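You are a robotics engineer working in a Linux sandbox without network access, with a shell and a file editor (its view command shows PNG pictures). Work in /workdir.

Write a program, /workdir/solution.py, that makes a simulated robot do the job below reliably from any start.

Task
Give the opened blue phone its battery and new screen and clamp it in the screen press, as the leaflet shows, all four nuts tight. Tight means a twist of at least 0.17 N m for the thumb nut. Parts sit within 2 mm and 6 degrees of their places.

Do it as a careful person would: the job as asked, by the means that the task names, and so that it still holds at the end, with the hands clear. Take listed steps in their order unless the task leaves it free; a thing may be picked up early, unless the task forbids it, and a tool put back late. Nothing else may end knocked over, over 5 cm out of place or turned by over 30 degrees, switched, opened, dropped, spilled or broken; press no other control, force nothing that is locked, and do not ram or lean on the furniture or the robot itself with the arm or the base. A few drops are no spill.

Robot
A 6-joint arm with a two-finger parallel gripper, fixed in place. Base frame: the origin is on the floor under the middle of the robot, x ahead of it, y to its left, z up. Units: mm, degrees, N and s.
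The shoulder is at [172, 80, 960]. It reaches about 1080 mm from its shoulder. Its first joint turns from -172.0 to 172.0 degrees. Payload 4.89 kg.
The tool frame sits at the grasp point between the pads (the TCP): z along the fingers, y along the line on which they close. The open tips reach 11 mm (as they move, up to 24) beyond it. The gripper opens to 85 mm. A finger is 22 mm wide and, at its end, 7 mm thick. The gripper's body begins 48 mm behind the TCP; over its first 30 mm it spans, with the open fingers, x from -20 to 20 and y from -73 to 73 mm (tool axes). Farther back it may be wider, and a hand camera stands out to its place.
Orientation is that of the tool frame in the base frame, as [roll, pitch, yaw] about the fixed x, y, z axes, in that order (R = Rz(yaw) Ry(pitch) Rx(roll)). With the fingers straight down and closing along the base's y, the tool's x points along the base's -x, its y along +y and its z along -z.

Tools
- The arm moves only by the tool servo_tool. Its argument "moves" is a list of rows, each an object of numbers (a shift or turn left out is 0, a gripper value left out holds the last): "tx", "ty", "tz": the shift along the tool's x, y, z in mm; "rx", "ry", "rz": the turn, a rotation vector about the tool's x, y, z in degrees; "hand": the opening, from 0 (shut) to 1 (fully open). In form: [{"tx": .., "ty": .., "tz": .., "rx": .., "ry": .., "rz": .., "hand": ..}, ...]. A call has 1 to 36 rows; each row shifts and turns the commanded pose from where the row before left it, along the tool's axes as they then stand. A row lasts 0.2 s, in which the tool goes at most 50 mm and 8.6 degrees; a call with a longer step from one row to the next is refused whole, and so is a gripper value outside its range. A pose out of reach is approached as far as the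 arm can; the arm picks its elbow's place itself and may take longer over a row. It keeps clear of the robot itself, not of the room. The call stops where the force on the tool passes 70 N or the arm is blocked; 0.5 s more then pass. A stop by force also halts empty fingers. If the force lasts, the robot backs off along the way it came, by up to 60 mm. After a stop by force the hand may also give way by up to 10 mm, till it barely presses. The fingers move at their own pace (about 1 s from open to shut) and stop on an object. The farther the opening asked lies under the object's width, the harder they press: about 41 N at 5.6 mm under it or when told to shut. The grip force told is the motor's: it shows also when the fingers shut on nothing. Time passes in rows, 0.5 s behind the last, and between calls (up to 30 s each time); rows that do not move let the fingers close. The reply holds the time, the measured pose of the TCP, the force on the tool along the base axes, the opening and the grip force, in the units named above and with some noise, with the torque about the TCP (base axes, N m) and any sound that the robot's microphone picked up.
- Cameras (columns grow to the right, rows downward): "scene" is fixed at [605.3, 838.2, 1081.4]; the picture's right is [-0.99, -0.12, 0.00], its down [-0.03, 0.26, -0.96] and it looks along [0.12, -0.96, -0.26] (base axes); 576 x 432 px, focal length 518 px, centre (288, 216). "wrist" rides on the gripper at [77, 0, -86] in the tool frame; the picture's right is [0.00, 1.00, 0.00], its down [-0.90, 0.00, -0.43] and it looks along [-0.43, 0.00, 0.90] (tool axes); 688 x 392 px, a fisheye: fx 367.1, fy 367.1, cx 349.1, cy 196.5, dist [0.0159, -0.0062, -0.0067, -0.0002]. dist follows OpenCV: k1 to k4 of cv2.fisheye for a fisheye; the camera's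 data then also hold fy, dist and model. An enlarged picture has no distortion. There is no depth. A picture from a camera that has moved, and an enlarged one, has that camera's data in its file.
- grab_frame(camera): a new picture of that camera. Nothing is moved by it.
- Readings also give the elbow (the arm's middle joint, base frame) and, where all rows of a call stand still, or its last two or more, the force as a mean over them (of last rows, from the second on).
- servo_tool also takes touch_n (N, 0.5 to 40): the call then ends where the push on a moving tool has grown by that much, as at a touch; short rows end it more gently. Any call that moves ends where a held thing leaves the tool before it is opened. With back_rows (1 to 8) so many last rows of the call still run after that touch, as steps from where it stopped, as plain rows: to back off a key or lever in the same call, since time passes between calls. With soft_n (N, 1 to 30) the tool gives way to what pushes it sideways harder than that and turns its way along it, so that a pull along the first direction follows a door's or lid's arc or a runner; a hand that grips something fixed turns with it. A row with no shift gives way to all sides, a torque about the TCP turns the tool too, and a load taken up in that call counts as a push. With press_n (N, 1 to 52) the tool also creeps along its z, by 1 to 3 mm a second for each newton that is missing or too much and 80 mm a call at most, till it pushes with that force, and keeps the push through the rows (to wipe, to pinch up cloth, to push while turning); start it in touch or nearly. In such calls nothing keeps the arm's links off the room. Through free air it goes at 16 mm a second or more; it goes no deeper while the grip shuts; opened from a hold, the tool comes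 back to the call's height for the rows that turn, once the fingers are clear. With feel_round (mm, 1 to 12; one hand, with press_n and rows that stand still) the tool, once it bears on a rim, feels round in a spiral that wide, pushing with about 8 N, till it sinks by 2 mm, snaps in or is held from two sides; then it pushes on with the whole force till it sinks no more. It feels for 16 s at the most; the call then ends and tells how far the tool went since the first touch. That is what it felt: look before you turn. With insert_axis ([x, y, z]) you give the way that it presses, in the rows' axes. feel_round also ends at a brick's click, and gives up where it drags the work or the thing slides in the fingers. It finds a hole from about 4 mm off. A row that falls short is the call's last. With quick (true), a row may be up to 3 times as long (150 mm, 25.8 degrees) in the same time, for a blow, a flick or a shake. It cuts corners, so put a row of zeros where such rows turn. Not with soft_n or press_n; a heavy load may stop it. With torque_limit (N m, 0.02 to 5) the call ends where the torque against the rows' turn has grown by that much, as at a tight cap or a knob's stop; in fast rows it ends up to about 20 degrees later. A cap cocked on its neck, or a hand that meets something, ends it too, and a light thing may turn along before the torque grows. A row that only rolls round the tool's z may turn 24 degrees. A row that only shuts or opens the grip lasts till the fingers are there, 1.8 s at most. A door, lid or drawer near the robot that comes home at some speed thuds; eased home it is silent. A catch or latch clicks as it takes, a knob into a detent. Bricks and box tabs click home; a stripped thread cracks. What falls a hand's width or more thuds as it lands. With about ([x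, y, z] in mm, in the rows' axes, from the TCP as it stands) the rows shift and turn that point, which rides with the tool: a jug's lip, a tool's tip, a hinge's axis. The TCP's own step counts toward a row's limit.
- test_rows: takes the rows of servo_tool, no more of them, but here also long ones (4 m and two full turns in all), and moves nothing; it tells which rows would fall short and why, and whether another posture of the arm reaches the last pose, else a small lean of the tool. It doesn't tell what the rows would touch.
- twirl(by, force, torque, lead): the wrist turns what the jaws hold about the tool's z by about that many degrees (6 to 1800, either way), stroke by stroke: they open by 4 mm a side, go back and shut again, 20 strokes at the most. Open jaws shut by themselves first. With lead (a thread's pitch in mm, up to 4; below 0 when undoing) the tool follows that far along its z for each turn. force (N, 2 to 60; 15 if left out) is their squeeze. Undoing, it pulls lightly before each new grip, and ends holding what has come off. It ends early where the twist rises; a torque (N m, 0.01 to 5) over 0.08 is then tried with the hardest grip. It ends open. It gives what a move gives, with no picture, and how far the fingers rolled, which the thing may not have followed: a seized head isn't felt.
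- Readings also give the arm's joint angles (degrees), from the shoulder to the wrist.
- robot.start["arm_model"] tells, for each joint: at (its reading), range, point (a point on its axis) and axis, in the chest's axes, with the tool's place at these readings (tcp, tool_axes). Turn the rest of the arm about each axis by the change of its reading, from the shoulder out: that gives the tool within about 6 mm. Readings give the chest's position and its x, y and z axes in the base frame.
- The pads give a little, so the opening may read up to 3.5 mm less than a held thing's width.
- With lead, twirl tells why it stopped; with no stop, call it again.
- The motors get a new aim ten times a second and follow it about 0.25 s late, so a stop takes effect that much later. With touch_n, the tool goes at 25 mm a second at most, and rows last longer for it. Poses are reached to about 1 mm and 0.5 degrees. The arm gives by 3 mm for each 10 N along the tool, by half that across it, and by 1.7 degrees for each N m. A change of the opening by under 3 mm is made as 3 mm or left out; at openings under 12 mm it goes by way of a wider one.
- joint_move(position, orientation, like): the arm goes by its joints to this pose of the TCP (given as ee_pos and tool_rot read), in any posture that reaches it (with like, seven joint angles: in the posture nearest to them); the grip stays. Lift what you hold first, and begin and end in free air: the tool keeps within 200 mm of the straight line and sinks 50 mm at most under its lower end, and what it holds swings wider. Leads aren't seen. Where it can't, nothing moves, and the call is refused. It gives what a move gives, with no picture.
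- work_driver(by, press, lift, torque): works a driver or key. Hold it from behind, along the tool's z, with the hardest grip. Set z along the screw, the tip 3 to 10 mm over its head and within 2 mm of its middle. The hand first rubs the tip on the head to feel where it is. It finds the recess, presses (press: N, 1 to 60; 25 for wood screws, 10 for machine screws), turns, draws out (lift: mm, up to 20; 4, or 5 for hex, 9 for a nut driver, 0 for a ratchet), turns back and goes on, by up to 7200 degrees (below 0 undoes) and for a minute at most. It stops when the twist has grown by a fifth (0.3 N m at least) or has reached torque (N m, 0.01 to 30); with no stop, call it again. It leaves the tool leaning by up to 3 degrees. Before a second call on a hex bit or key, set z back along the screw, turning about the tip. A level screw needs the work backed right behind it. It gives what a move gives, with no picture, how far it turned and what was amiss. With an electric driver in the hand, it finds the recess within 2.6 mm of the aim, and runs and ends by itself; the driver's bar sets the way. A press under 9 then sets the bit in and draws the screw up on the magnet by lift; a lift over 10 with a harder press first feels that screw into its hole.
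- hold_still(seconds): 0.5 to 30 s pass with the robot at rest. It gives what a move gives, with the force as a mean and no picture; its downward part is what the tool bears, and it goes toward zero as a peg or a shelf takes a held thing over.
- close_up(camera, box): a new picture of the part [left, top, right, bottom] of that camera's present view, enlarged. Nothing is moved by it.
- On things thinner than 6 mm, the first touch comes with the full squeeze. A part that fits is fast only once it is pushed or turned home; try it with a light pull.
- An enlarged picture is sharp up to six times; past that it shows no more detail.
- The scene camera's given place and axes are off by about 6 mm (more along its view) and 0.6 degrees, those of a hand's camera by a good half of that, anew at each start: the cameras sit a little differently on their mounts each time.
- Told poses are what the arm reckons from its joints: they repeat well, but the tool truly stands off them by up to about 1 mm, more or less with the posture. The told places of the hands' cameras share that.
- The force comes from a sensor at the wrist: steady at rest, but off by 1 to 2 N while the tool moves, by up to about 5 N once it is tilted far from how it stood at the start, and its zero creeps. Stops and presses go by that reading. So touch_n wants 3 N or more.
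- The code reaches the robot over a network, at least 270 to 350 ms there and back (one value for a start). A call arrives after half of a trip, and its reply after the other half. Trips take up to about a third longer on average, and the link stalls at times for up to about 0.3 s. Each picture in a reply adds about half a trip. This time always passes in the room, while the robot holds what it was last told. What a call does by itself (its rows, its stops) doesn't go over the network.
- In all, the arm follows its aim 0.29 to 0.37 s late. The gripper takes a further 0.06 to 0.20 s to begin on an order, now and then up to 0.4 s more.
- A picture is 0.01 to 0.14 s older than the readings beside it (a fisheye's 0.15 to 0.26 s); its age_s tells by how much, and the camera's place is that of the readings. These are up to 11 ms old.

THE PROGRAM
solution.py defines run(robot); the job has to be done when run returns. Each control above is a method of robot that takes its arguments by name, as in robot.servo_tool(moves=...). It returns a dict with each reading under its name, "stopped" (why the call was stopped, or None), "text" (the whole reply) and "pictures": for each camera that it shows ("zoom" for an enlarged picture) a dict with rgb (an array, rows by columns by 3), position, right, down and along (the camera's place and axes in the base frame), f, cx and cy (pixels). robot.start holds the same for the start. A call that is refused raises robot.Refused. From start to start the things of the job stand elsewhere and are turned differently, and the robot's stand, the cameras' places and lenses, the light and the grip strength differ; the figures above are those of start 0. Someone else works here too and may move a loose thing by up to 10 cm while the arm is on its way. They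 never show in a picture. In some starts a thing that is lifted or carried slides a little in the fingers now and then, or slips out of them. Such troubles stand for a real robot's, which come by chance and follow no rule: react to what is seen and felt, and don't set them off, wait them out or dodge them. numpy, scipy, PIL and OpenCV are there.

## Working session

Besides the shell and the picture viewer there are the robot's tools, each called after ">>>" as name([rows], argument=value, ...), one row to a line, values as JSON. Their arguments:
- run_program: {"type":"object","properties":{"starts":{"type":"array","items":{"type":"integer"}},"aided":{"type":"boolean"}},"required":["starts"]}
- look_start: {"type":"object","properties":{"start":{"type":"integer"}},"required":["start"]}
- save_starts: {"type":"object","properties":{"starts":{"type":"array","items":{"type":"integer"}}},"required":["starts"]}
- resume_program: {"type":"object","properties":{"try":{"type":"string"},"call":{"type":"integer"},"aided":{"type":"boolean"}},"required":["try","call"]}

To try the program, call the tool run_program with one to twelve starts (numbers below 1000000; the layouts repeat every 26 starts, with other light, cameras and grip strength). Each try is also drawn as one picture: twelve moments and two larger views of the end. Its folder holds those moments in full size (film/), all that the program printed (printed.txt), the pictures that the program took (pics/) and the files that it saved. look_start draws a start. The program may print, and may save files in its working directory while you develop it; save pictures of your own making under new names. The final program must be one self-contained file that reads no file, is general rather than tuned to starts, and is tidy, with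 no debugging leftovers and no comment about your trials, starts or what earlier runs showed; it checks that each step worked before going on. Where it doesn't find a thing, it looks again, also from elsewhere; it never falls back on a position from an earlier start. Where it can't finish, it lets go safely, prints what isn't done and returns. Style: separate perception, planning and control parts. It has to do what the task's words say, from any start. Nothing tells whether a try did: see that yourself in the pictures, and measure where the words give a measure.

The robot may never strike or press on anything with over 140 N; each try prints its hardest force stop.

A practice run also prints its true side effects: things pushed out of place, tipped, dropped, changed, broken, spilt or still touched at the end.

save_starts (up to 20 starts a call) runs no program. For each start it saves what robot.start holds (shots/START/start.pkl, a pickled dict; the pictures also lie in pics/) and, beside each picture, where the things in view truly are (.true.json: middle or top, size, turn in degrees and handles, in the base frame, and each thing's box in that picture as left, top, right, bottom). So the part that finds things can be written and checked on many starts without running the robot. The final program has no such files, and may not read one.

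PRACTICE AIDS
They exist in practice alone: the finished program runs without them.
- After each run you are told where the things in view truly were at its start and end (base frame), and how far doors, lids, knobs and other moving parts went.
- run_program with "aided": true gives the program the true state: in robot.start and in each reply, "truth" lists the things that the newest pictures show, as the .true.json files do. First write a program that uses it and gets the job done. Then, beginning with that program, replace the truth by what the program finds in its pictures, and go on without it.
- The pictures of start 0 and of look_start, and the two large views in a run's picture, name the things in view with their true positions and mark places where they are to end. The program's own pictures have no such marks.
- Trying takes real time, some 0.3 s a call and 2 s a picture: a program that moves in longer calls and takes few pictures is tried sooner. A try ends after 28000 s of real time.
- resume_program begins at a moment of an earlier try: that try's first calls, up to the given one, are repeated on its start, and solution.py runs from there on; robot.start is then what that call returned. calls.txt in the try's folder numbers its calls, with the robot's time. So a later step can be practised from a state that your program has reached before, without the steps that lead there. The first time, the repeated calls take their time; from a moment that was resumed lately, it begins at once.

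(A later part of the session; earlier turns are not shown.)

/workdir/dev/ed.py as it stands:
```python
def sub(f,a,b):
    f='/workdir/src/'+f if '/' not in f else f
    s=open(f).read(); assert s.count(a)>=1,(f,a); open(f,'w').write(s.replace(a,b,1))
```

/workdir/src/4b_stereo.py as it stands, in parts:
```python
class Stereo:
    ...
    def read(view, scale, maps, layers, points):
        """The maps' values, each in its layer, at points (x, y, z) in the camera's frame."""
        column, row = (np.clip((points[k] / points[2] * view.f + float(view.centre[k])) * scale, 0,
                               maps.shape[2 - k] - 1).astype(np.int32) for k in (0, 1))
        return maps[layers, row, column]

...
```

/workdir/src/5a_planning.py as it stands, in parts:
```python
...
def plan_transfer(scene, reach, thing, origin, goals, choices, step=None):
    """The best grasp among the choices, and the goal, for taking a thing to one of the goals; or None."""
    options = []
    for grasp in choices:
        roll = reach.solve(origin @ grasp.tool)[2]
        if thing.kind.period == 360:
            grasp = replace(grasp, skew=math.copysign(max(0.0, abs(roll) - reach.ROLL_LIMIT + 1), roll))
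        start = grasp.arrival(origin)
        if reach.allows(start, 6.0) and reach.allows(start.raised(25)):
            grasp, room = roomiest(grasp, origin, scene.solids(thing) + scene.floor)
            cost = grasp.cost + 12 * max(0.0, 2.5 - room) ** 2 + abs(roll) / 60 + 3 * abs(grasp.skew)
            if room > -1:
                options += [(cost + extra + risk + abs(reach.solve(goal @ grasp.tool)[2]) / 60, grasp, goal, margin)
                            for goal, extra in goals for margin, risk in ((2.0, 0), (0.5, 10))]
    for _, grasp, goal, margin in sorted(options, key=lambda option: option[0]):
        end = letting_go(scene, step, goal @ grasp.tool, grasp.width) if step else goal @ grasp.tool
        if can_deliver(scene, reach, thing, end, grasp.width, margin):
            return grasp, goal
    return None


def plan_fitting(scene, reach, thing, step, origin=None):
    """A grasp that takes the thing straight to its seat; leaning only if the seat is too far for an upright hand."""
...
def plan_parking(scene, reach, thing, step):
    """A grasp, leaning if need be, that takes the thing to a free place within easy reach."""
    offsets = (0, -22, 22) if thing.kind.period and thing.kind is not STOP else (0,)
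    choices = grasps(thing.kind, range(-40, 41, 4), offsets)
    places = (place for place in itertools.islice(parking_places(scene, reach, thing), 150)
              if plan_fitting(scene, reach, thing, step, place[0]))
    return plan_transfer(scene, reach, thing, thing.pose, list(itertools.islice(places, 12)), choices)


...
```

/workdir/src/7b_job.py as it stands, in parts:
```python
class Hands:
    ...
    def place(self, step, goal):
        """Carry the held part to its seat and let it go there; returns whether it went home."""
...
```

```bash
cd /workdir && ls runs/031_start39/*.py 2>/dev/null; sed -n 208,214p runs/031_start39/log.txt | cut -c1-250; sed -n 238,241p runs/031_start39/log.txt | cut -c1-250; sed -n 266,270p runs/031_start39/log.txt | cut -c1-250;  grep -n "sounding" src_v28/*.py solution.py; grep -h "\] met " runs/03[0-3]*/log.txt | head -20; grep -E "^(3[89][0-9]) " runs/031_start39/calls.txt | tr '\n' ';'
```

```text
runs/031_start39/solution.py
[1086s] v131 see new screen <799.11 -13.19 744.71 r -0.0 -0.0 yaw -98.51> 0.95 <-0.77 -0.78 -0.19 r 0.0 0.0 yaw 0.01>
[1086s] free <-0.04 0.03 -0.12 r 0.0 -0.4 yaw -0.01> 0.95 1.05
[1086s] plan fit new screen (-89.99999999999999, array([0., 0., 0.])) [ 0.    0.   17.96] 8 0
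[1097s] v132 see new screen <799.17 -13.12 744.65 r -0.0 -0.0 yaw -98.51> 0.92 <-0.08 0.05 -0.06 r 0.0 0.0 yaw 0.00>
[1107s]   ! stopped in row 1: the held thing left the tool; the commanded pose is now the measured one
[1107s] gripped 48.0 0.0 [-0.7 -0.8  1.5]
[1107s] TROUBLE Trouble('the new screen is not between the fingers')
[1274s] plan park new screen (89.99999999999999, array([0., 0., 0.])) [ 0.    0.   17.96] 8 0 <799.77 -13.55 744.90 r -0.0 -0.0 yaw -98.37>
[1287s] v157 see new screen <799.66 -7.22 744.90 r -0.0 -0.0 yaw -97.85> 0.96 <0.06 0.53 0.00 r 0.0 0.0 yaw 0.02>
[1293s] gripped 53.7 17.9 [-0.6  0.1 -0.5]
[1296s] v158 see new screen <799.51 -13.59 825.92 r 0.0 -0.0 yaw -98.67> 0.92 <-0.00 0.13 -0.28 r 0.0 0.0 yaw -0.08>
[1442s]   views 171-173 best 1.12 at [798.05 -58.16 743.75] 0 truth ([798.0, -58.0, 743.0], 0, 'err 0')
[1442s] plan fit new screen (-89.99999999999999, array([0., 0., 0.])) [ 0.    0.   17.96] 8 0
[1454s] v174 see new screen <798.16 -58.23 744.73 r 0.0 0.0 yaw 89.84> 0.95 <-0.07 -0.11 -0.17 r 0.0 0.0 yaw -0.01>
[1461s] gripped 53.7 17.9 [-0.7  0.5 -0.9]
[1462s] INJECT 5 new screen 2 [799.3 -85.  844.2]
src_v28/7b_job.py:72:        sounding = kind.thin and abs(pose.p[2] - self.scene.mat - kind.perch - kind.height) > 3
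src_v28/7b_job.py:73:        if arm.feel_along([at_part().raised(grasp.bite + 2.5), at_part().raised(-5 * sounding)], 6):
solution.py:1857:        sounding = kind.thin and abs(pose.p[2] - self.scene.mat - kind.perch - kind.height) > 3
solution.py:1858:        if arm.feel_along([at_part().raised(grasp.bite + 2.5), at_part().raised(-5 * sounding)], 6):
solution.py:1983:        sounding = thing.solid.corners()[:, 2].max() < self.scene.mat + 5       # a thin part flat on the mat
solution.py:1984:        if arm.feel_along([at_part.nudged((0, 0, depth, 0, 0, 0)) for depth in (-grasp.bite - 3, 4 * sounding)], 5):
[1121s] met -2.01
[754s] met -2.95
[1155s] met -2.66
[435s] met <-0.20 -0.62 -3.96 r 0.1 0.0 yaw -0.25> [0.2 0.6 1.4]
[1555s] met -2.32
[1304s] met <-0.29 -0.35 1.26 r 0.3 0.0 yaw 0.15> [-1.5 -0.5  1.7]
[1411s] met -1.81
380 1044.3 s servo_tool;381 1044.6 s close_up;382 1049.2 s servo_tool;383 1049.5 s close_up;384 1054.1 s servo_tool;385 1054.4 s close_up;386 1062.9 s servo_tool;387 1066.5 s servo_tool;388 1066.8 s close_up;389 1069.1 s servo_tool;390 1070.9 s servo_tool;391 1074.1 s servo_tool;392 1074.5 s close_up;393 1079.0 s servo_tool;394 1080.9 s servo_tool;395 1082.5 s servo_tool;396 1084.1 s servo_tool;397 1085.7 s servo_tool;398 1086.0 s close_up;399 1092.9 s servo_tool;
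```

```bash
cd /workdir && python - <<'E'
exec(open('dev/ed.py').read())
sub('src/5a_planning.py', """        if thing.kind.period == 360:
            grasp = replace""", """        if thing.kind.period == 360 and grasp.bite > 2.5:       # askew, the fingers would ride up on a shallower bite
            grasp = replace""")
sub('src/5a_planning.py', """              if plan_fitting(scene, reach, thing, step, place[0]))""", """              if (way := plan_fitting(scene, reach, thing, step, place[0])) and not way[0].skew)""")
E
python dev/plantest.py 13; grep -B8 -A8 "not between" runs/031_start30/log.txt | cut -c1-230; echo; grep -B9 -A3 "not between" runs/031_start51/log.txt | cut -c1-230
```

```text
13 4s phon(room 4.0 w58 l0 b6 SKEW2.2) | batt(room 4.0 w36 l0 b2.8 SKEW-3.3) | scre P0w54 | plat P-12w58 | nut P-4w24 | nut P-12w24
[885s] v102 see new screen <655.93 -58.71 772.62 r -0.2 -0.3 yaw 79.71> 0.98 <0.28 0.18 -0.59 r -0.3 -0.1 yaw -0.03>
[885s] placed new screen <0.28 0.18 -0.59 r -0.3 -0.1 yaw -0.03> 0.98
[885s] v102 see new screen <655.79 -58.71 773.20 r 0.0 0.0 yaw 79.73> 0.95 <0.26 0.32 0.00 r 0.0 0.0 yaw -0.01>
[903s] located top pad [620.24  56.24 762.29] 35 [(1.0, <620.48 56.41 750.29 r 0.0 0.0 yaw -89.35>, 0), (1.0, <620.48 56.41 750.29 r 0.0 0.0 yaw 90.65>, 0)]
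[903s]   views 103-105 best 1.12 at [620.48  56.41 746.54] 0 truth ([620.0, 57.0, 746.0], 0, 'err 1')
[903s] plan fit top pad (89.99999999999999, array([0., 0., 0.])) [ -0.  -12.   16.2] 4 0.8
[915s] v106 see top pad <620.30 56.17 750.39 r 0.0 0.0 yaw -89.32> 0.85 <0.24 -0.18 0.10 r 0.0 0.0 yaw 0.02>
[926s] gripped 52.8 6.7 [-2.  -1.9 13.1]
[926s] TROUBLE Trouble('the top pad is not between the fingers')
[948s] stock [('clamp bar', 1.05, array([ 618., -257.,  752.])), ('thumb nut', 1.0, array([ 702., -266.,  756.])), ('thumb nut', 0.98, array([ 782., -315.,  756.])), ('clamp bar', 0.98, array([ 540., -313.,  752.])), ('thumb nut',
[965s] v112 see press base <655.28 -58.91 756.28 r 0.0 0.0 yaw 79.99> 0.94 <-0.06 0.20 0.08 r 0.0 0.0 yaw 0.02>
[965s] v113 see press base <655.25 -58.96 756.28 r 0.0 0.0 yaw 79.98> 0.94 <-0.06 0.02 -0.00 r 0.0 0.0 yaw -0.01>
[965s] v113 see new screen <655.68 -58.77 772.72 r -0.3 -0.3 yaw 79.73> 0.98 <0.29 0.19 -0.56 r -0.4 -0.1 yaw -0.03>
[965s] placed new screen <0.29 0.19 -0.56 r -0.4 -0.1 yaw -0.03> 0.98
[965s] v113 see new screen <655.56 -58.77 773.28 r 0.0 0.0 yaw 79.74> 0.95 <0.27 0.32 0.00 r 0.0 0.0 yaw -0.01>
[982s] located top pad [620.68  57.09 762.29] 35 [(1.03, <620.81 56.88 750.29 r 0.0 0.0 yaw 90.51>, 0), (1.03, <620.81 56.88 750.29 r 0.0 0.0 yaw 90.51>, 0)]
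[982s]   views 114-116 best 1.15 at [620.81  56.88 746.54] 0 truth ([621.0, 58.0, 746.0], 0, 'err 1')

[698s]   planned 80 False 2.5
[698s] plan drag thick pad [<865.28 41.55 773.64 r 109.6 142.8 yaw 105.00>, <903.92 51.90 773.64 r 109.6 142.8 yaw 105.00>]
[715s]   ! stopped in row 6: the force on the tool changed by as much as was asked; the commanded pose now lies on the row's line, as far along as the tool got
[740s] stock [('new screen', 1.02, array([689., 191., 756.])), ('thick pad', 1.02, array([883.,  46., 750.])), ('clamp bar', 1.01, array([ 732., -377.,  752.])), ('thumb nut', 0.96, array([ 739., -164.,  756.])), ('top pad', 0.95,
[778s] located thick pad [882.99  45.96 761.69] 35 [(1.06, <883.44 45.48 749.69 r -0.0 -0.0 yaw -96.45>, 0), (1.06, <883.44 45.48 749.69 r 0.0 0.0 yaw 83.55>, 0)]
[778s]   views 86-88 best 1.18 at [883.44  45.48 745.94] 0 truth ([883.0, 46.0, 746.0], 0, 'err 1')
[778s]   planned 88 True 2.31
[778s] plan rescue thick pad w 58.0 bite 2 slack 6 (-6.44847069774719, array([0., 0., 0.])) (-90.00000000000001, array([0., 0., 0.])) <677.68 -52.27 749.69 r 0.0 0.0 yaw 180.00> 0
[798s] gripped 50.7 1.9 [-2.  -1.2  6. ]
[802s] TROUBLE Trouble('the thick pad is not between the fingers')
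[822s] stock [('clamp bar', 1.0, array([ 732., -377.,  752.])), ('thick pad', 0.98, array([883.,  45., 750.])), ('thumb nut', 0.97, array([ 738., -164.,  756.])), ('new screen', 0.96, array([689., 191., 756.])), ('top pad', 0.96, 
[852s] v94 see press base <840.92 -48.78 755.59 r -0.0 -0.0 yaw -98.00> 0.86 <-0.27 -0.07 -0.02 r 0.0 0.0 yaw -0.03>
[852s] v95 see press base <840.91 -48.70 755.56 r -0.0 -0.0 yaw -98.00> 0.86 <-0.08 -0.02 -0.03 r 0.0 0.0 yaw -0.00>
--
[852s] v96 see press base <840.91 -48.74 755.56 r -0.0 -0.0 yaw -98.01> 0.85 <0.04 0.01 -0.00 r 0.0 0.0 yaw -0.00>
[852s] v96 see end stop <910.04 -58.63 784.96 r -0.2 -0.3 yaw 171.95> 0.76 <-0.23 0.17 -0.60 r -0.2 0.1 yaw -0.04>
[852s] placed end stop <-0.23 0.17 -0.60 r -0.2 0.1 yaw -0.04> 0.76
[852s] v96 see end stop <909.68 -58.51 785.56 r 0.0 0.0 yaw 171.80> 0.74 <0.14 0.10 0.00 r 0.0 0.0 yaw -0.19>
[869s] located thick pad [883.09  45.39 761.69] 35 [(1.05, <883.36 45.24 749.69 r -0.0 -0.0 yaw -96.56>, 0), (1.05, <883.36 45.24 749.69 r 0.0 0.0 yaw 83.44>, 0)]
[869s]   views 97-99 best 1.17 at [883.36  45.24 745.94] 0 truth ([883.0, 46.0, 746.0], 0, 'err 1')
[869s]   planned 99 True 2.58
[869s] plan rescue thick pad w 58.0 bite 2 slack 4 (-6.561220161883468, array([0., 0., 0.])) (0.0, array([0., 0., 0.])) <937.61 63.59 749.69 r -0.0 -0.0 yaw -90.00> 0
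[890s] gripped 50.7 1.1 [-0.7  0.   4.4]
[894s] TROUBLE Trouble('the thick pad is not between the fingers')
[915s] stock [('new screen', 1.02, array([689., 191., 756.])), ('clamp bar', 1.0, array([ 733., -377.,  752.])), ('thick pad', 0.99, array([883.,  45., 750.])), ('thumb nut', 0.96, array([ 739., -164.,  756.])), ('top pad', 0.95, 
[944s] v105 see press base <840.61 -48.83 755.67 r -0.0 -0.0 yaw -97.95> 0.87 <0.13 -0.28 0.11 r 0.0 0.0 yaw 0.05>
[944s] v106 see press base <840.60 -48.85 755.68 r -0.0 -0.0 yaw -97.95> 0.88 <0.02 -0.01 0.01 r 0.0 0.0 yaw -0.00>
```

```bash
cd /workdir && cat src/3_perception.py src/4a_search.py
```

```text
# ======================================================================================
# Perception
# ======================================================================================

DIRECTIONS = 12
VIEW_ERROR = 0.25       # mm; how far views from different sides disagree
LYING = np.array([3, 3, 1.5, 0, 0, 3.0])   # how free a part is that lies flat: shifts, then turns


def tint_of(log):
    return log @ np.float32([[1, 0, 1 / 3], [-1, -1, 1 / 3], [0, 1, 1 / 3]])


class View:
    """A picture of the wrist camera, with the hand's pose and opening when it was taken."""

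    def __init__(self, picture, tool, opening, mount):
        self.rgb = np.ascontiguousarray(picture["rgb"])
        self.log = cv2.GaussianBlur(np.log(self.rgb.astype(np.float32) + 20), (0, 0), 0.8)
        self.f, self.dist = picture["f"], picture.get("dist")
        self.centre = np.array([picture["cx"], picture["cy"]])
        self.tool, self.opening, self.mount = tool, opening, mount

    @property
    def camera(self):
        return self.tool @ self.mount

    def pixels(self, points):
        """Where points in the camera's own frame appear."""
        radius = np.hypot(points[..., 0], points[..., 1]) + 1e-9
        if self.dist is None:
            scale = 1 / np.maximum(points[..., 2], 1e-3)
        else:
            angle = np.arctan2(radius, points[..., 2])
            scale = angle * np.polyval([*self.dist[::-1], 1], angle * angle) / radius
        return self.centre + self.f * points[..., :2] * scale[..., None] - 0.5

    def project(self, points):
        return self.pixels(self.camera.inv()(points))

    def contains(self, uv):
        return ((uv > 2) & (uv < np.array(self.rgb.shape[1::-1]) - 3)).all(-1)

    def sample(self, uv, blur=0.0):
        uv = uv.astype(np.float32)
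        log = cv2.GaussianBlur(self.log, (0, 0), blur) if blur > 1 else self.log
        return cv2.remap(log, uv[..., 0], uv[..., 1], cv2.INTER_LINEAR, borderMode=cv2.BORDER_REPLICATE)

    @cached_property
    def cast(self):
        """What the light and the camera add to every tint, judged by the mat."""
        tints = tint_of(self.log[::4, ::4]).reshape(-1, 3)
        level = np.percentile(tints[:, 2], 85)
        on_mat = (np.abs(tints - [*MAT_TINT, level]) < [0.14, 0.13, 0.3]).all(1)
        return np.r_[np.median(tints[on_mat, :2], 0) - MAT_TINT if on_mat.mean() > 0.05 else (0, 0), level]

    def likeness(self, log, colour):
        """How well samples of this picture have the colour (0 to 1)."""
        tints = tint_of(log) - self.cast.astype(np.float32)
        low, high = np.array(colour, np.float32).T
        return np.exp(-(((tints - np.clip(tints, low, high)) / np.float32([0.07, 0.07, 0.15])) ** 2).sum(-1))

    def shows(self, points, others):
        """Which points are in the picture and hidden neither by the hand nor by the others."""
        screens = (hand_solid(self.opening).at(self.tool) + others).grown([0.7, 0.7, 0])
        return self.contains(self.project(points)) & ~screens.hide(points, self.camera.p)


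def visible_edges(view, kind, pose, others):
    edges = kind.edges
    eye = pose.inv()(view.camera.p)
    rays = eye - edges[:, :3]
    wall_shown = (np.cross(edges[:, 3:6], UP) * rays).sum(1) / rays[:, 2]
    sliver = (edges[:, 7] == CREST) & (wall_shown > 0) & (wall_shown < 0.12)
    behind = kind.solid.grown([-0.15, -0.15, -0.8]).hide(edges[:, :3], eye)
    return edges[~sliver & ~behind & view.shows(pose(edges[:, :3]), others)]


def in_picture(view, edges, pose):
    """The pixels, half-length vectors and normals of edges whose frame has this pose in the camera's."""
    uv = view.pixels(pose(edges[:, :3]))
    along = view.pixels(pose(edges[:, :3] + edges[:, 3:6] * edges[:, 6:7])) - uv
    return uv, along, along[:, ::-1] * [-1, 1] / np.linalg.norm(along, axis=1)[:, None]


def edge_maps(log):
    """For each direction of the normal, how clearly an edge runs through each pixel (0 to 1)."""
    gx, gy = (cv2.Sobel(log, cv2.CV_32F, *order, scale=0.25) for order in ((1, 0), (0, 1)))
    xx, xy, yy = (gx * gx).sum(2), (gx * gy).sum(2), (gy * gy).sum(2)
    angles = np.arange(DIRECTIONS) * np.pi / DIRECTIONS
    across = np.sqrt(np.abs([math.cos(a) ** 2 * xx + math.sin(2 * a) * xy + math.sin(a) ** 2 * yy for a in angles]))
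    strength = np.maximum(across - 1.2 * np.roll(across, DIRECTIONS // 2, 0), 0)
    return strength / (strength + 0.1)


def direction_of(normals):
    return np.rint(np.arctan2(normals[..., 1], normals[..., 0]) * DIRECTIONS / np.pi).astype(int) % DIRECTIONS


def sweep(view, edges, pose, spans, steps=8):
    """The pose on a grid within the spans (shifts, then turns) whose edges suit the picture best."""
    local = view.camera.inv() @ pose
    uv, _, normals = in_picture(view, edges, local)
    free = np.nonzero(spans)[0]
    flow = np.array([(view.pixels(local.nudged(np.eye(6)[k] * 0.1)(edges[:, :3])) - uv) * 10 for k in free])
    grid = np.array(list(itertools.product(np.linspace(-1, 1, 2 * steps + 1), repeat=len(free))))
    stride = max(np.linalg.norm(f, axis=1).mean() * spans[k] for f, k in zip(flow, free)) / steps
    scale = min(1.0, 1.2 / stride)
    maps = edge_maps(cv2.resize(view.log, None, fx=scale, fy=scale, interpolation=cv2.INTER_AREA))
    moved = uv + np.tensordot(grid * spans[free], flow, 1)
    at = np.clip(((moved + 0.5) * scale).astype(int), 0, np.array(maps.shape[:0:-1]) - 1)
    scores = maps[direction_of(normals), at[..., 1], at[..., 0]].mean(1) - 0.01 * (grid ** 2).sum(1)
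    step = np.zeros(6)
    step[free] = grid[scores.argmax()] * spans[free]
    return pose.nudged(step)


def match_edges(view, edges, pose, reach_mm):
    """For each sample the best picture edge within reach: its pixel, normal, clearness and px per mm."""
    uv, along, normals = in_picture(view, edges, pose)
    per_mm = view.f / np.linalg.norm(pose(edges[:, :3]), axis=1)
    reach = np.maximum(reach_mm * per_mm, 2.0)
    offsets = np.arange(-int(reach.max()) - 3, int(reach.max()) + 4)
    across = uv[:, None] + offsets[:, None] * normals[:, None]
    profile = np.mean([view.sample(across + k * along[:, None]) for k in (-1, -0.5, 0, 0.5, 1)], 0)
    slope = np.linalg.norm(profile[:, 2:] - profile[:, :-2], axis=2)
    before, here, after, offsets = slope[:, :-2], slope[:, 1:-1], slope[:, 2:], offsets[2:-2]
    merit = (here >= before) * (here > after) * here / (here + 0.15) * np.exp(-1.4 * (offsets / reach[:, None]) ** 2)
    best = np.arange(len(uv)), merit.argmax(1)
    bend = np.minimum((before - 2 * here + after)[best], -1e-6)
    offset = offsets[best[1]] + np.clip(0.5 * (before - after)[best] / bend, -0.5, 0.5)
    clearness = (merit[best] > 0) * here[best] ** 2 / (here[best] ** 2 + 0.06 ** 2)
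    return uv + offset[:, None] * normals, normals, clearness, per_mm


def register(sightings, place, sigma, reaches):
    """Fit numbers x, with prior spread sigma, so that the model edges fall on the pictures' edges.

    A sighting is a view with edges; place(x) gives each one's pose in its camera's frame.
    Returns x and the share of the edges that were found in place.
    """
    free, x = np.nonzero(sigma)[0], np.zeros(len(sigma))
    for reach in reaches:
        matches = [match_edges(view, edges, pose, reach) for (view, edges), pose in zip(sightings, place(x))]
        clearness, per_mm = (np.concatenate([m[k] for m in matches]) for k in (2, 3))

        def misses(values):
            return np.concatenate([((view.pixels(pose(edges[:, :3])) - m[0]) * m[1]).sum(1)
                                   for (view, edges), pose, m in zip(sightings, place(values), matches)])

        first = miss = misses(x)
        jacobian = np.stack([(misses(x + np.eye(len(x))[k] * 0.01) - first) * 100 for k in free], 1)
        for _ in range(8):
            outlying = (miss / np.maximum(0.5 * reach * per_mm, 1.0)) ** 2
            weight = clearness / (1 + outlying) ** 2 / (1 + (0.6 * per_mm) ** 2)
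            step = -np.linalg.solve(jacobian.T @ (jacobian * weight[:, None]) + np.diag(sigma[free] ** -2.0),
                                    jacobian.T @ (weight * first) + x[free] / sigma[free] ** 2)
            miss = first + jacobian @ step
        x[free] += step
    return x, float((clearness * np.exp(-0.5 * (miss / np.maximum(0.35 * per_mm, 0.8)) ** 2)).mean())


def fit(view, kind, pose, others, sigma=LYING, spans=None):
    """The pose near the given one at which a part suits the picture, and how well it does (0 to 1)."""
    sigma = np.array(sigma, float) * [1, 1, 1, 1, 1, kind.period > 0]
    edges = visible_edges(view, kind, pose, others)
    if spans is not None and len(edges) >= 12:
        pose = sweep(view, edges, pose, np.array(spans, float) * (sigma > 0))
        edges = visible_edges(view, kind, pose, others)
    if len(edges) < 12:
        return pose, 0.0
    local = view.camera.inv() @ pose
    x, quality = register([(view, edges)], lambda x: [local.nudged(x)], sigma, (1.5, 1.0, 0.6, 0.6))
    return pose.nudged(x), quality


def rough_mount(views, base):
    """A first idea of the camera's mount and the base's pose: the shifts that reconcile views from several sides."""
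    places = []
    for view in views:
        pose = base
        for span in (16, 4):
            pose, _ = fit(view, BASE, pose, NOTHING, (5, 5, 5, 0, 0, 2), (span, span, span, 0, 0, 0))
        places.append(pose.p - base.p)
    system = np.vstack([np.c_[np.eye(3), -view.tool.R] for view in views] + [np.c_[np.zeros((3, 3)), np.eye(3) / 6]])
    x = np.linalg.lstsq(system, np.r_[np.ravel(places), 0, 0, 0], rcond=None)[0]
    return base.moved(x[:3]), views[0].mount.moved(x[3:])


def calibrate(base_views, finger_view, base, mount, height_sigma):
    """Fit the camera's mount and the pose of the base together."""
    for view in base_views:
        view.mount = mount
    seen = [(view, visible_edges(view, BASE, base, NOTHING)) for view in base_views]

    def place(x):
        to_camera = mount.nudged(x[6:]).inv()
        return [to_camera @ view.tool.inv() @ base.nudged(x) for view in base_views] + [to_camera]

    x, quality = register(seen + [(finger_view, finger_edges(finger_view.opening))], place,
                          np.array([5, 5, height_sigma, 0, 0, 3, 4, 4, 6, 0.5, 0.5, 0.5]), (2, 2, 1.5, 1, 0.6, 0.6))
    return base.nudged(x), mount.nudged(x[6:]), quality


class Overhead:
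    """A view redrawn as from straight above, for things whose top faces lie at one height."""

    CELL, STRIDE, BORDER = 2.0, 2, 60     # mm to a pixel; pixels between trial places; pixels of margin

    def __init__(self, view, z, others):
        self.view, self.z = view, z
        distance = view.camera.p[2] - z
        half = 4 * int(1.4 * distance / self.CELL / 4) + self.BORDER
        steps = np.arange(-half, half) * self.CELL
        self.points = np.dstack([*np.meshgrid(steps + view.camera.p[0], steps + view.camera.p[1]),
                                 np.full((2 * half, 2 * half), z)])
        uv = view.project(self.points)
        self.log = view.sample(uv, blur=0.4 * view.f * self.CELL / distance)
        coarse = view.contains(uv[2::4, 2::4])
        coarse[coarse] = view.shows(self.points[2::4, 2::4][coarse], others)
        self.unseen = maximum_filter(~coarse.repeat(4, 0).repeat(4, 1), 7)
        self.edges = self.in_bytes(np.array([cv2.dilate(m, np.ones((3, 3))) for m in edge_maps(self.log)]), 0.3)

    def in_bytes(self, maps, where_unseen):
        return (np.where(self.unseen, np.float32(where_unseen), maps) * 255).astype(np.uint8)

    def window(self, grid, dx=0, dy=0):
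        size, margin = len(grid), self.BORDER
        return grid[margin + dy:size - margin + dy:self.STRIDE, margin + dx:size - margin + dx:self.STRIDE]

    def mean_under(self, maps, points):
        """For each trial place, the mean of the maps, each read at one of the points about that place."""
        total = np.zeros(self.window(self.unseen).shape, np.uint16)
        for grid, (dx, dy) in zip(maps, np.rint(points[:, :2] / self.CELL).astype(int)):
            total += self.window(grid, dx, dy)
        return total / np.float32(255 * len(points))

    def candidates(self, kind, count):
        """The level poses at which the kind's outline and colours suit the picture best."""
        edges = kind.edges[np.abs(kind.edges[:, 2]) < 2.8]
        edges = edges[::1 + len(edges) // 80]
        colours = [self.in_bytes(self.view.likeness(self.log, colour), 0.5) for colour, _ in kind.patches]
        yaws, scores = np.arange(0, kind.period or 1, 5), []
        for yaw in yaws:
            R = turn([0, 0, yaw])
            normals = direction_of(np.cross(edges[:, 3:6] @ R.T, UP))
            tint = np.min([self.mean_under(itertools.repeat(grid), points @ R.T)
                           for grid, (_, points) in zip(colours, kind.patches)], 0)
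            scores.append(self.mean_under((self.edges[k] for k in normals), edges[:, :3] @ R.T) * (0.2 + 0.8 * tint))
        best, yaw = np.max(scores, 0), yaws[np.argmax(scores, 0)]
        rows, columns = np.nonzero((best == maximum_filter(best, 7)) & (best > 0.3))
        peaks = sorted(zip(rows, columns), key=lambda at: -best[at])[:count]
        return [Pose.flat(*self.window(self.points)[at], yaw[at]) for at in peaks]


def resemblance(view, kind, pose, quality, others):
    """How sure it is that a fit shows this kind: by its edges, its colours, and how much of it is in sight."""
    in_sight = view.shows(pose(kind.edges[kind.edges[:, 7] == CREST, :3]), others).mean()
    tints = []
    for colour, points in kind.patches:
        likeness = view.likeness(view.sample(view.project(pose(points))[None])[0], colour)
        tints.append(np.where(view.shows(pose(points), others), likeness, 0.5).mean())
    return quality / kind.clarity * (0.3 + 0.7 * min(tints)) * (0.3 + 0.7 * in_sight)


def sightings_of(view, kind, z, count, others, sigma=(3, 3, 0, 0, 0, 3)):
    """Pairs of a resemblance and a pose for things of this kind whose top faces lie at about this height."""
    for guess in Overhead(view, z, others).candidates(kind, count):
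        pose, quality = fit(view, kind, guess, others, sigma, (4, 4, 0, 0, 0, 5))
        yield resemblance(view, kind, pose, quality, others), pose


def share_a_place(kind, pose, other_kind, other_pose):
    """Whether two parts at these poses would be in each other's way."""
    pairs = (kind, pose), (other_kind, other_pose)
    if not all(p.level for _, p in pairs):
        return kind is other_kind and length(pose(kind.centre) - other_pose(kind.centre)) < min(kind.halves[:2]) + 5
    columns = [k.solid.grown([0, 0, 50]).at(p) for k, p in pairs]
    heights_overlap = min(p.p[2] for _, p in pairs) - max(p.p[2] - k.height - k.perch for k, p in pairs) > 2.4
    return heights_overlap and columns[0].gap(columns[1], 1.0) < -4


def sort_out(sightings, wanted, fitted):
    """The best of the sightings (resemblance, kind, pose) that can all be true, as many as are wanted."""
    chosen = []
    for score, kind, pose in sorted(sightings, key=lambda sighting: -sighting[0]):
        if (sum(k is kind for _, k, _ in chosen) < wanted[kind]
                and not any(share_a_place(kind, pose, k, p) for _, k, p in chosen)
                and not any(thing.kind is kind and length(thing.pose.p - pose.p) < 12 for thing in fitted)):
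            chosen.append((score, kind, pose))
    return chosen
```

```bash
cd /workdir && cat src/4b_stereo.py src/5b_rescue.py
```

```text
class Stereo:
    """Enlarged views of one spot from several sides, in which a part is found however it lies.

    Many poses are tried at once, each given by the place of the part's middle and its axes.
    """

    SPAN = 220      # mm; how far about the spot the ground is mapped
    STAGES = (0, 5000, 1.6, 25), (0, 1500, 1.2, 50), (1, 600, 0.6, 70), (2, 200, 0.3, 80)

    def __init__(self, views, kind, spot, floor, others, decoys):
        self.views, self.kind, self.spot, self.floor, self.others = views, kind.all_round, spot, floor, others
        self.decoys = decoys    # known things that look like the part, and are left out of the views
        self.random = np.random.default_rng(0)
        self.edges = self.random.permutation(self.kind.edges)[:80]
        self.points = np.vstack([points for _, points in kind.patches])
        self.patch = np.concatenate([[k] * len(points) for k, (_, points) in enumerate(kind.patches)])
        solid = kind.solid.grown([-0.15, -0.15, -0.8])
        self.in_sight = np.array([~solid.hide(self.edges[:, :3], 99.0 * np.array(way) + 0.1)
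                                  for way in itertools.product(range(-4, 5), repeat=3)]).reshape(9, 9, 9, -1)
        self.ground = np.full((2 * self.SPAN, 2 * self.SPAN), floor, np.float32)
        for corners in sorted(others.corners().reshape(-1, 8, 3), key=lambda corners: corners[:, 2].max()):
            outline = cv2.convexHull(np.int32(corners[:, :2] - spot[:2] + self.SPAN + 0.5))
            cv2.fillConvexPoly(self.ground, outline, np.sort(corners[:, 2])[4])
        self.ground = cv2.erode(self.ground, np.ones((3, 3)))
        self.cell = 1.5 + length(kind.halves) / 45
        self.levels = [[self.maps(view, self.cell * share) for view in views] for share in (1, 0.55, 0.3)]

    def maps(self, view, cell):
        """The view at this many mm to a pixel: its scale, its edges by direction, and the part's colours."""
        scale = min(1.0, length(view.camera.p - self.spot) / view.f / cell)
        log = cv2.resize(view.log, None, fx=scale, fy=scale, interpolation=cv2.INTER_AREA)
        unseen = np.pad(np.zeros(np.array(log.shape[:2]) - 2, np.uint8), 1, constant_values=1)
        for corners in (hand_solid(view.opening).at(view.tool) + self.decoys).corners().reshape(-1, 8, 3):
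            if (view.camera.inv()(corners)[:, 2] > 10).all():
                cv2.fillConvexPoly(unseen, cv2.convexHull(np.int32(view.project(corners) * scale)), 1)
        edges = [cv2.GaussianBlur(cv2.dilate(m, np.ones((2, 2))), (0, 0), 0.7) for m in edge_maps(log)]
        colours = [view.likeness(log, colour) for colour, _ in self.kind.patches]
        return scale, np.where(unseen, np.float32(0.3), edges), np.where(unseen, np.float32(0.5), colours)

    @staticmethod
    def placed(points, middles, turns):
        """The x, y and z of the points for each pose."""
        rotated = np.float32(turns.transpose(1, 0, 2).reshape(-1, 3)) @ np.float32(points.T)
        return rotated.reshape(3, len(turns), -1) + np.float32(middles).T[..., None]

    @staticmethod
    def read(view, scale, maps, layers, points):
        """The maps' values, each in its layer, at points (x, y, z) in the camera's frame."""
        column, row = (np.clip((points[k] / points[2] * view.f + float(view.centre[k])) * scale, 0,
                               maps.shape[2 - k] - 1).astype(np.int32) for k in (0, 1))
        return maps[layers, row, column]

    def looks(self, level, middles, turns):
        """How well each pose suits the edges in the views, and the colours."""
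        edges = tints = 0
        for view, (scale, edge_map, colour_map) in zip(self.views, self.levels[level]):
            local = view.camera.inv()(middles), view.camera.R.T @ turns
            way = np.einsum("ni,nij->nj", view.camera.p - middles, turns)
            shown = self.in_sight[tuple(np.rint(4 + 4 * way / np.abs(way).max(1)[:, None]).astype(int).T)]
            at = self.placed(self.edges[:, :3] - self.kind.centre, *local)
            along = self.placed(self.edges[:, 3:6], 0 * middles, local[1])
            dx, dy = (along[k] * at[2] - at[k] * along[2] for k in (0, 1))
            layers = np.int32(np.arctan2(dx, -dy) * (DIRECTIONS / math.pi) + DIRECTIONS + 0.5) % DIRECTIONS
            edges += (self.read(view, scale, edge_map, layers, at) * shown).sum(1) / (shown.sum(1) + 1)
            tints += self.read(view, scale, colour_map, self.patch * (way[:, 2:] > 0), self.placed(self.points, *local))
        tint = np.min([tints[:, self.patch == k].mean(1) for k in range(len(self.kind.patches))], 0)
        return edges / len(self.views), tint / len(self.views)

    def heights(self, points, middles, turns):
        """How high the points are, at each pose, over the mat or what is known to lie on it."""
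        x, y, z = self.placed(points, middles - [*self.spot[:2] - self.SPAN, 0], turns)
        return z - self.ground[tuple(np.clip(np.int32([y, x]), 0, 2 * self.SPAN - 1))]

    def scores(self, level, middles, turns):
        edges, tint = self.looks(level, middles, turns)
        heights = self.heights(0.9 * (self.edges[:32, :3] - self.kind.centre), middles, turns)
        return edges * (0.05 + tint ** 2) * np.clip(1.5 + heights / 3, 0, 1).mean(1) ** 2

    def scatter(self, radius, count):
        """Random poses about the spot, most of them where all views show one of the part's colours."""
        random, (x, y, z) = self.random, self.kind.halves
        middles = [*self.spot[:2], self.floor] + random.uniform([-1, -1, 0], 1, (4 * count, 3)) * [radius, radius, 95]
        odds = np.prod([0.02 + self.read(view, scale, colours.max(0)[None], 0, view.camera.inv()(middles).T)
                        for view, (scale, _, colours) in zip(self.views, self.levels[0])], 0, float)
        faces, areas = np.r_[np.eye(3), -np.eye(3)], np.tile([y * z, x * z, x * y], 2) ** 0.7
        up = random.normal(random.choice(faces, count, p=areas / areas.sum()), random.uniform(0, 0.6, (count, 1)))
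        across = np.cross(up, random.normal(size=(count, 3)))
        turns = np.stack([across, np.cross(up, across), up], 1)
        return random.choice(middles, count, p=odds / odds.sum()), turns / np.linalg.norm(turns, axis=2)[..., None]

    def climb(self, level, middles, turns, stride, rounds):
        """Let each pose take the random steps that improve its score."""
        levers = np.sqrt((self.kind.halves ** 2).sum() - self.kind.halves ** 2)
        scores = self.scores(level, middles, turns)
        for _ in range(rounds):
            size = len(scores), 6
            steps = self.random.normal(0, stride * self.random.uniform(0.3, 1.5, (size[0], 1)), size)
            steps *= self.random.random(size) < 0.5
            trial = (middles + np.einsum("nij,nj->ni", turns, steps[:, :3]),
                     turns @ Rotation.from_rotvec(1.3 * steps[:, 3:] / levers).as_matrix())
            new = self.scores(level, *trial)
            better = new > scores
            middles[better], turns[better], scores[better] = trial[0][better], trial[1][better], new[better]
        return scores

    def candidates(self, radius):
        """A few unlike poses that suit the views well, by a search from coarse to fine."""
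        middles, turns = self.scatter(radius, 2000 * (15 + int(radius)))
        scores = np.concatenate([self.scores(0, middles[k:k + 2000], turns[k:k + 2000])
                                 for k in range(0, len(middles), 2000)])
        for level, count, stride, rounds in self.STAGES:
            best = np.argsort(-scores)[:count]
            middles, turns = middles[best], turns[best]
            scores = self.climb(level, middles, turns, stride * self.cell, rounds)
        chosen = []
        for k in np.argsort(-scores):
            if all(length(middles[k] - middles[j]) > 5 or abs(turns[k, :, 2] @ turns[j, :, 2]) < 0.95 for j in chosen):
                chosen.append(k)
        return [Pose(middles[k], turns[k]) @ Pose(-self.kind.centre) for k in chosen[:4]]

    def refine(self, pose):
        """The best fit near the given pose, and how sure it is by its edges, its colours and what it rests on."""
        kind = self.kind
        for reaches in ((2, 1.5, 1), (1, 0.6, 0.6)):
            seen = [(view, visible_edges(view, kind, pose, self.others)) for view in self.views]
            seen = [(view, edges) for view, edges in seen if len(edges) >= 12]
            if len(seen) < 2:
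                return 0.0, pose
            places = [view.camera.inv() @ pose for view, _ in seen]
            x, quality = register(seen, lambda x: [place.nudged(x).moved([*x[6 + 2 * k:8 + 2 * k], 0])
                                                   for k, place in enumerate(places)],
                                  np.r_[3, 3, 3, 6, 6, 6 * (kind.period > 0), [VIEW_ERROR] * 2 * len(seen)], reaches)
            pose = pose.nudged(x)
        at = pose(kind.centre)[None], pose.R[None]
        heights = self.heights(kind.edges[:, :3] - kind.centre, *at)
        doubt = (0.3 * np.clip(-heights - 1.5, 0, 2).mean() + 0.04 * np.clip(heights.min() - 1.5, 0, 2)
                 + 0.02 * (pose.R[2, 2] < 0))
        return quality / kind.clarity * (0.3 + 0.7 * self.looks(1, *at)[1][0]) - doubt, pose

    def sightings(self, radius, guess=None):
        """Pairs of a resemblance and a pose, the surest first; each is also tried the other ways round and up."""
        found = [self.refine(self.kind.turned(pose, way))
                 for pose in self.candidates(radius) + ([guess] if guess else []) for way in 180 * np.eye(4, 3)]
        expected = [0.03 * (guess is not None and pose.R[:, 2] @ guess.R[:, 2] > 0.9) for _, pose in found]
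        return sorted(((score + bonus, tidied(self.kind, pose, self.floor))
                       for (score, pose), bonus in zip(found, expected)), key=lambda sighting: -sighting[0])


def tidied(kind, pose, floor):
    """The pose with the top up where that is all the same, and level or on the mat where it is nearly so."""
    if kind.reversible and pose.R[2, 2] < 0:
        pose = kind.turned(pose, (0, 180, 0))
    if pose.R[2, 2] > 0 and np.abs(pose.R[2, :2]) @ kind.halves[:2] < 1.5:
        pose = Pose.flat(*pose(kind.centre), pose.yaw) @ Pose(-kind.centre)
    above = kind.solid.at(pose).bottom - floor
    return pose.raised(-above) if above < 1.5 else pose


# ---- parts that have fallen --------------------------------------------------------------

FACES = np.r_[np.eye(3), -np.eye(3)]
WRIST_HEIGHT = 135.0    # how high the middles of the wrist housings stay over the mat


def closing_lines(kind):
    """The ways in which the pads can lie against a part: its axes, one of them, and its half sizes along them."""
    if kind.period:
        return [(np.eye(3), axis, kind.halves) for axis in range(3) if kind.halves[axis] < 36]
    rim = np.array([kind.width / 2, 2, -kind.centre[2]])
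    return [(turn([0, 0, angle]), 0, rim) for angle in range(0, 180, 10)]


def awkward_grasps(kind, pose):
    """The ways to take a part that lies anyhow, each with the axes of the part that it goes by."""
    up = pose.R[2]
    for axes, axis, halves in closing_lines(kind):
        slope = math.degrees(math.asin(np.clip(abs(axes[:, axis] @ up), 0, 1)))
        if slope > 46:
            continue
        face = np.array(list(itertools.product(*(np.linspace(-h, h, 2 + int(2 * h)) if k != axis else [0]
                                                 for k, h in enumerate(halves))))) @ axes.T
        width, patch = 2 * halves[axis], 4 * np.prod(halves) / halves[axis] / len(face)
        for side, lean in itertools.product((1, -1), range(-40, 57, 8)):
            y = side * axes[:, axis]
            x = np.cross(up, y) / length(np.cross(up, y))
            R = np.column_stack([x, y, np.cross(x, y)]) @ turn([0, lean, 0])
            across, _, deep = (face @ R).T
            for offset in (0, -4, 4, -8, 8, -16, 16, -28, 28, -40, 40, -50, 50):
                under = deep[np.abs(across - offset) < 9]
                for bite in (16, 10, 7.5, 5.5, 4, 2.8, 2) if abs(offset) < across.max() - 3 else ():
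                    hold = patch * (under < under.min() + bite).sum()
                    cost = (abs(lean) + slope + abs(offset)) / 4 + 60 / bite + 300 / (hold + 10) + 30 * (width < 9)
                    tcp = kind.centre + R @ [offset, 0, under.min() + bite - tip_reach(width)]
                    yield Grasp(Pose(tcp, R), width, bite, cost, awkward=True), axes


def releases(kind, grasp, axes):
    """For each face on which the part could be let down: the cost, the hand's lean, and the part's up direction."""
    for up, limits in itertools.product(FACES @ axes.T, ((45, 59), (36, 45))):
        turns_left = 1 - up[2] if kind.thin or not kind.reversible else 1 - abs(up[2])
        lean = np.clip(lean_for(-up @ grasp.tool.R), [-limits[0], -38, 0], [*limits, 0])
        reached = grasp.tool.R @ hand_pose(UP, 0, lean).R[2]
        ratios = np.abs(reached @ axes) / kind.halves
        stands = np.abs(up @ axes) @ kind.halves < 16 and reached @ up > 0
        risk = np.sort(ratios)[1] / max(np.abs(up @ axes) @ ratios, 1e-6)     # from 1 on it tips to another face
        if stands and risk < (0.85 if kind.period else 0.65) and length(lean) < 60:
            yield 100 * turns_left + 70 * risk ** 2 + length(lean) / 4, lean, up


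def letting_down(kind, grasp, lean, up):
    """Over a point of the mat: the hand's pose for letting go, the part's pose afterwards, and how far it falls."""
    hand = hand_pose((0, 0, 0), 0, lean)
    part = hand @ grasp.tool.inv()
    corners = kind.solid.at(part).corners()
    lowest = corners[:, 2].min()
    pivot = corners[corners[:, 2] < lowest + 1].mean(0)
    rest = Pose(pivot, turn(lean_for(part.R @ up))) @ part.moved(-pivot)
    floor = min(lowest, whole_hand(hand, grasp.width + 8).bottom - 1)
    centring = -rest(kind.centre) * [1, 1, 0]
    return hand.moved(centring - UP * floor), rest.moved(centring - UP * kind.solid.at(rest).bottom), lowest - floor


def arm_fits(scene, reach, tool):
    """Whether the arm reaches a leaning pose with its wrist high enough, and not out over the neighbouring benches."""
    _, centre, forearm = reach.joints(tool)
    beyond = -cv2.pointPolygonTest(scene.airspace(reach), (float(centre[0]), float(centre[1])), True)
    return (min(centre[2], forearm[2]) > scene.mat + WRIST_HEIGHT and beyond < max(30.0, -scene.inside(tool.p))
            and reach.allows(tool, 6.0) and reach.allows(backed(tool).raised(30)))


def repetition(scene, tool):
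    """The cost of reaching for a part in a way that has failed before."""
    return sum(60 * math.exp(-(length(off.p) / 15) ** 2 - (length(turn_of(off.R)) / 20) ** 2)
               for off in (tool.inv() @ earlier for earlier in scene.tried))


def plan_release(scene, reach, thing, hand, rest, opening, spots):
    """The first of the spots with room for letting the part down: the hand's pose there and the part's; or None."""
    obstacles = scene.solids(thing)
    for spot in spots:
        outward = heading(reach.polar(spot)[1])
        places = [Pose.flat(*spot, spin) for spin in range(0, 360, 30)]
        # A part that is left on its side is best taken next by a hand that leans towards the robot.
        places.sort(key=lambda place: abs(reach.solve(place @ hand)[2]) + 300 * (place @ rest).R[:, 2] @ outward)
        for place in places:
            if (arm_fits(scene, reach, place @ hand) and has_room(scene, thing, place @ rest)
                    and hand_clearance(place @ hand, opening, obstacles, True) > 4):
                return place @ hand, place @ rest
    return None


def rescue_options(scene, reach, thing):
    """The best few ways (cost, grasp, hand's pose for letting go, part's pose at rest) to take and turn a part."""
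    kind, obstacles = thing.kind, scene.solids(thing)
    options, outcomes = [], {}
    for grasp, axes in awkward_grasps(kind, thing.pose):
        tool = thing.pose @ grasp.tool
        rounding = 2.0 * abs(tool.R[2, 0]) * kind.thin      # of the fingertips' corners, which a thin part calls for
        if whole_hand(tool, grasp.width).bottom + rounding > scene.mat + 0.3 and arm_fits(scene, reach, tool):
            if (key := grasp.tool.R.tobytes()) not in outcomes:
                outcomes[key] = list(releases(kind, grasp, axes))
            taking = grasp.cost + repetition(scene, tool)
            options += [(taking + cost, grasp, *release) for cost, *release in outcomes[key]]
    best, rooms = [], {}
    for cost, grasp, lean, up in sorted(options, key=lambda option: option[0]):
        if len(best) == 20 and cost > best[-1][0]:
            break
        if id(grasp) not in rooms:
            rooms[id(grasp)] = roomiest(grasp, thing.pose, obstacles, True)
        grasp, room = rooms[id(grasp)]
        if room > -0.5 and hand_clearance(grasp.arrival(thing.pose), grasp.opening, thing.solid, True) > 0.5:
            hand, rest, fall = letting_down(kind, grasp, lean, up)
            pinches_more = whole_hand(thing.pose @ grasp.tool, max(0.0, grasp.width - 4)).gap(obstacles) < 0.3
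            cost += 8 * max(0.0, 2.5 - room) ** 2 + 50 * pinches_more + fall ** 2 / 4
            if fall < 9 and hand.p[2] - reach.hand * hand.R[2, 2] > WRIST_HEIGHT:
                best = sorted(best + [(cost, grasp, hand, rest)], key=lambda option: option[0])[:20]
    return best


def plan_rescue(scene, reach, thing):
    """How to bring a part that leans, has toppled or is hemmed in to open mat, as upright as the hand can turn it.

    Returns the grasp, the hand's pose for letting go, and the pose in which the part should come to rest; or None.
    """
    probe, occupied = Boxes.of((-1, 1, -1, 1, 0, 1)), scene.solids(thing) + scene.taken
    rooms = [(probe.at(Pose(spot)).gap(occupied, 70.0), spot) for spot in open_spots(scene, reach, thing.middle)[::2]]
    spots = [spot for room, spot in sorted(rooms, key=lambda option: length(option[1] - thing.middle) / 5 - option[0]
                                           - min(60.0, scene.inside(option[1]))) if room > 30]
    for _, grasp, hand, rest in rescue_options(scene, reach, thing):
        if release := plan_release(scene, reach, thing, hand, rest, grasp.width + 8, spots[:60]):
            return grasp, *release
    return None


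def way_is_free(scene, reach, thing, start, shift, margin):
    """Whether the shut fingertips can come down to this pose, and go on from there past all that is not loose."""
    return (reach.allows(start.raised(25)) and reach.allows(start.moved(shift), 6.0)
            and hand_clearance(start, 0, scene.solids(thing)) > margin
            and all(hand_clearance(start.moved(shift * t), 0, scene.fixed) > margin for t in np.linspace(0, 1, 8)))


def broadside(reach, point, shift):
    """The spin at which the side of the shut fingers faces this way."""
    angle = math.degrees(math.atan2(shift[1], shift[0]))
    return min(angle - 90, angle + 90, key=lambda spin: abs(reach.solve(hand_pose(point, spin))[2]))


def shoving_starts(scene, reach, thing, shift):
    """Poses, each with a cost and as low as can be, from which the shut fingertips can push the part by the shift."""
    way = shift / length(shift)
    across = np.cross(UP, way)
    for aside in np.array([0, -0.5, 0.5]) * ((thing.solid.corners() - thing.middle) @ across).max():
        point = thing.middle + across * aside
        for tips in np.arange(scene.mat + 0.8, thing.solid.corners()[:, 2].max() - 1, 1.5):
            start = hand_pose((*point[:2], tips + tip_reach(0)), broadside(reach, point, shift))
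            while (gap := hand_clearance(start, 0, thing.solid)) < 2:
                start = start.moved(-way * (2.2 - gap))
            if (hand_clearance(start.moved(way * 8), 0, thing.solid) < -1
                    and way_is_free(scene, reach, thing, start, shift, 0.5)):
                yield abs(aside) / 2, start
                break


def dragging_starts(scene, reach, thing, shift):
    """Poses, each with a cost, at which the shut fingertips can bear on a flat part and draw it along by the shift."""
    kind, up = thing.kind, thing.pose.R[2, 2]
    if kind.height > 10 or abs(up) < 0.97:
        return
    for x, y, twist in itertools.product((0, -0.5, 0.5), (0, -0.7, 0.7), (0, 90)):
        point = thing.pose(kind.centre + kind.halves * [x, y, np.sign(up)])
        start = hand_pose(point + UP * tip_reach(0), broadside(reach, point, turn([0, 0, twist]) @ shift))
        if way_is_free(scene, reach, thing, start.raised(-3), shift, 2.5):
            yield length(point - thing.middle) / 8 + 2 * (point - thing.middle)[2], start


def plan_sliding(scene, reach, thing, starts):
    """How the shut fingertips slide a part off what it leans on, or away from its neighbours.

    Returns their path and the part's pose afterwards; or None.
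    """
    others = scene.solids(thing)
    outward = (thing.pose(thing.kind.edges[::3, :3]) - thing.middle) * [1, 1, 0]
    surround = [*thing.middle[:2], scene.mat + 1] + outward * (1 + 10 / (np.linalg.norm(outward, axis=1)[:, None] + 1))
    least = min(0.0, thing.solid.gap(others)) - 1
    options = []
    for angle in range(0, 360, 15):
        jostles = False
        for travel in range(10, 71, 10):
            shift = heading(angle) * travel
            if thing.solid.at(Pose(shift)).gap(scene.fixed) < least:
                break
            jostles |= thing.solid.at(Pose(shift)).gap(others) < least
            crowding = others.hide(surround + shift, thing.middle + 1e4 * UP).mean()
            remote = max(0.0, 30 - scene.inside(thing.middle + shift), reach.polar(thing.middle + shift)[0] - 860)
            options.append((150 * crowding + 40 * jostles + abs(travel - 40) / 4 + remote, shift))
    best = []
    for cost, shift in sorted(options, key=lambda option: option[0]):
        if best and cost > best[0][0]:
            break
        best += [(cost + extra + repetition(scene, start), start, shift)
                 for extra, start in starts(scene, reach, thing, shift)]
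        best.sort(key=lambda option: option[0])
    return next((([start, start.moved(shift)], thing.pose.moved(shift)) for _, start, shift in best), None)
```

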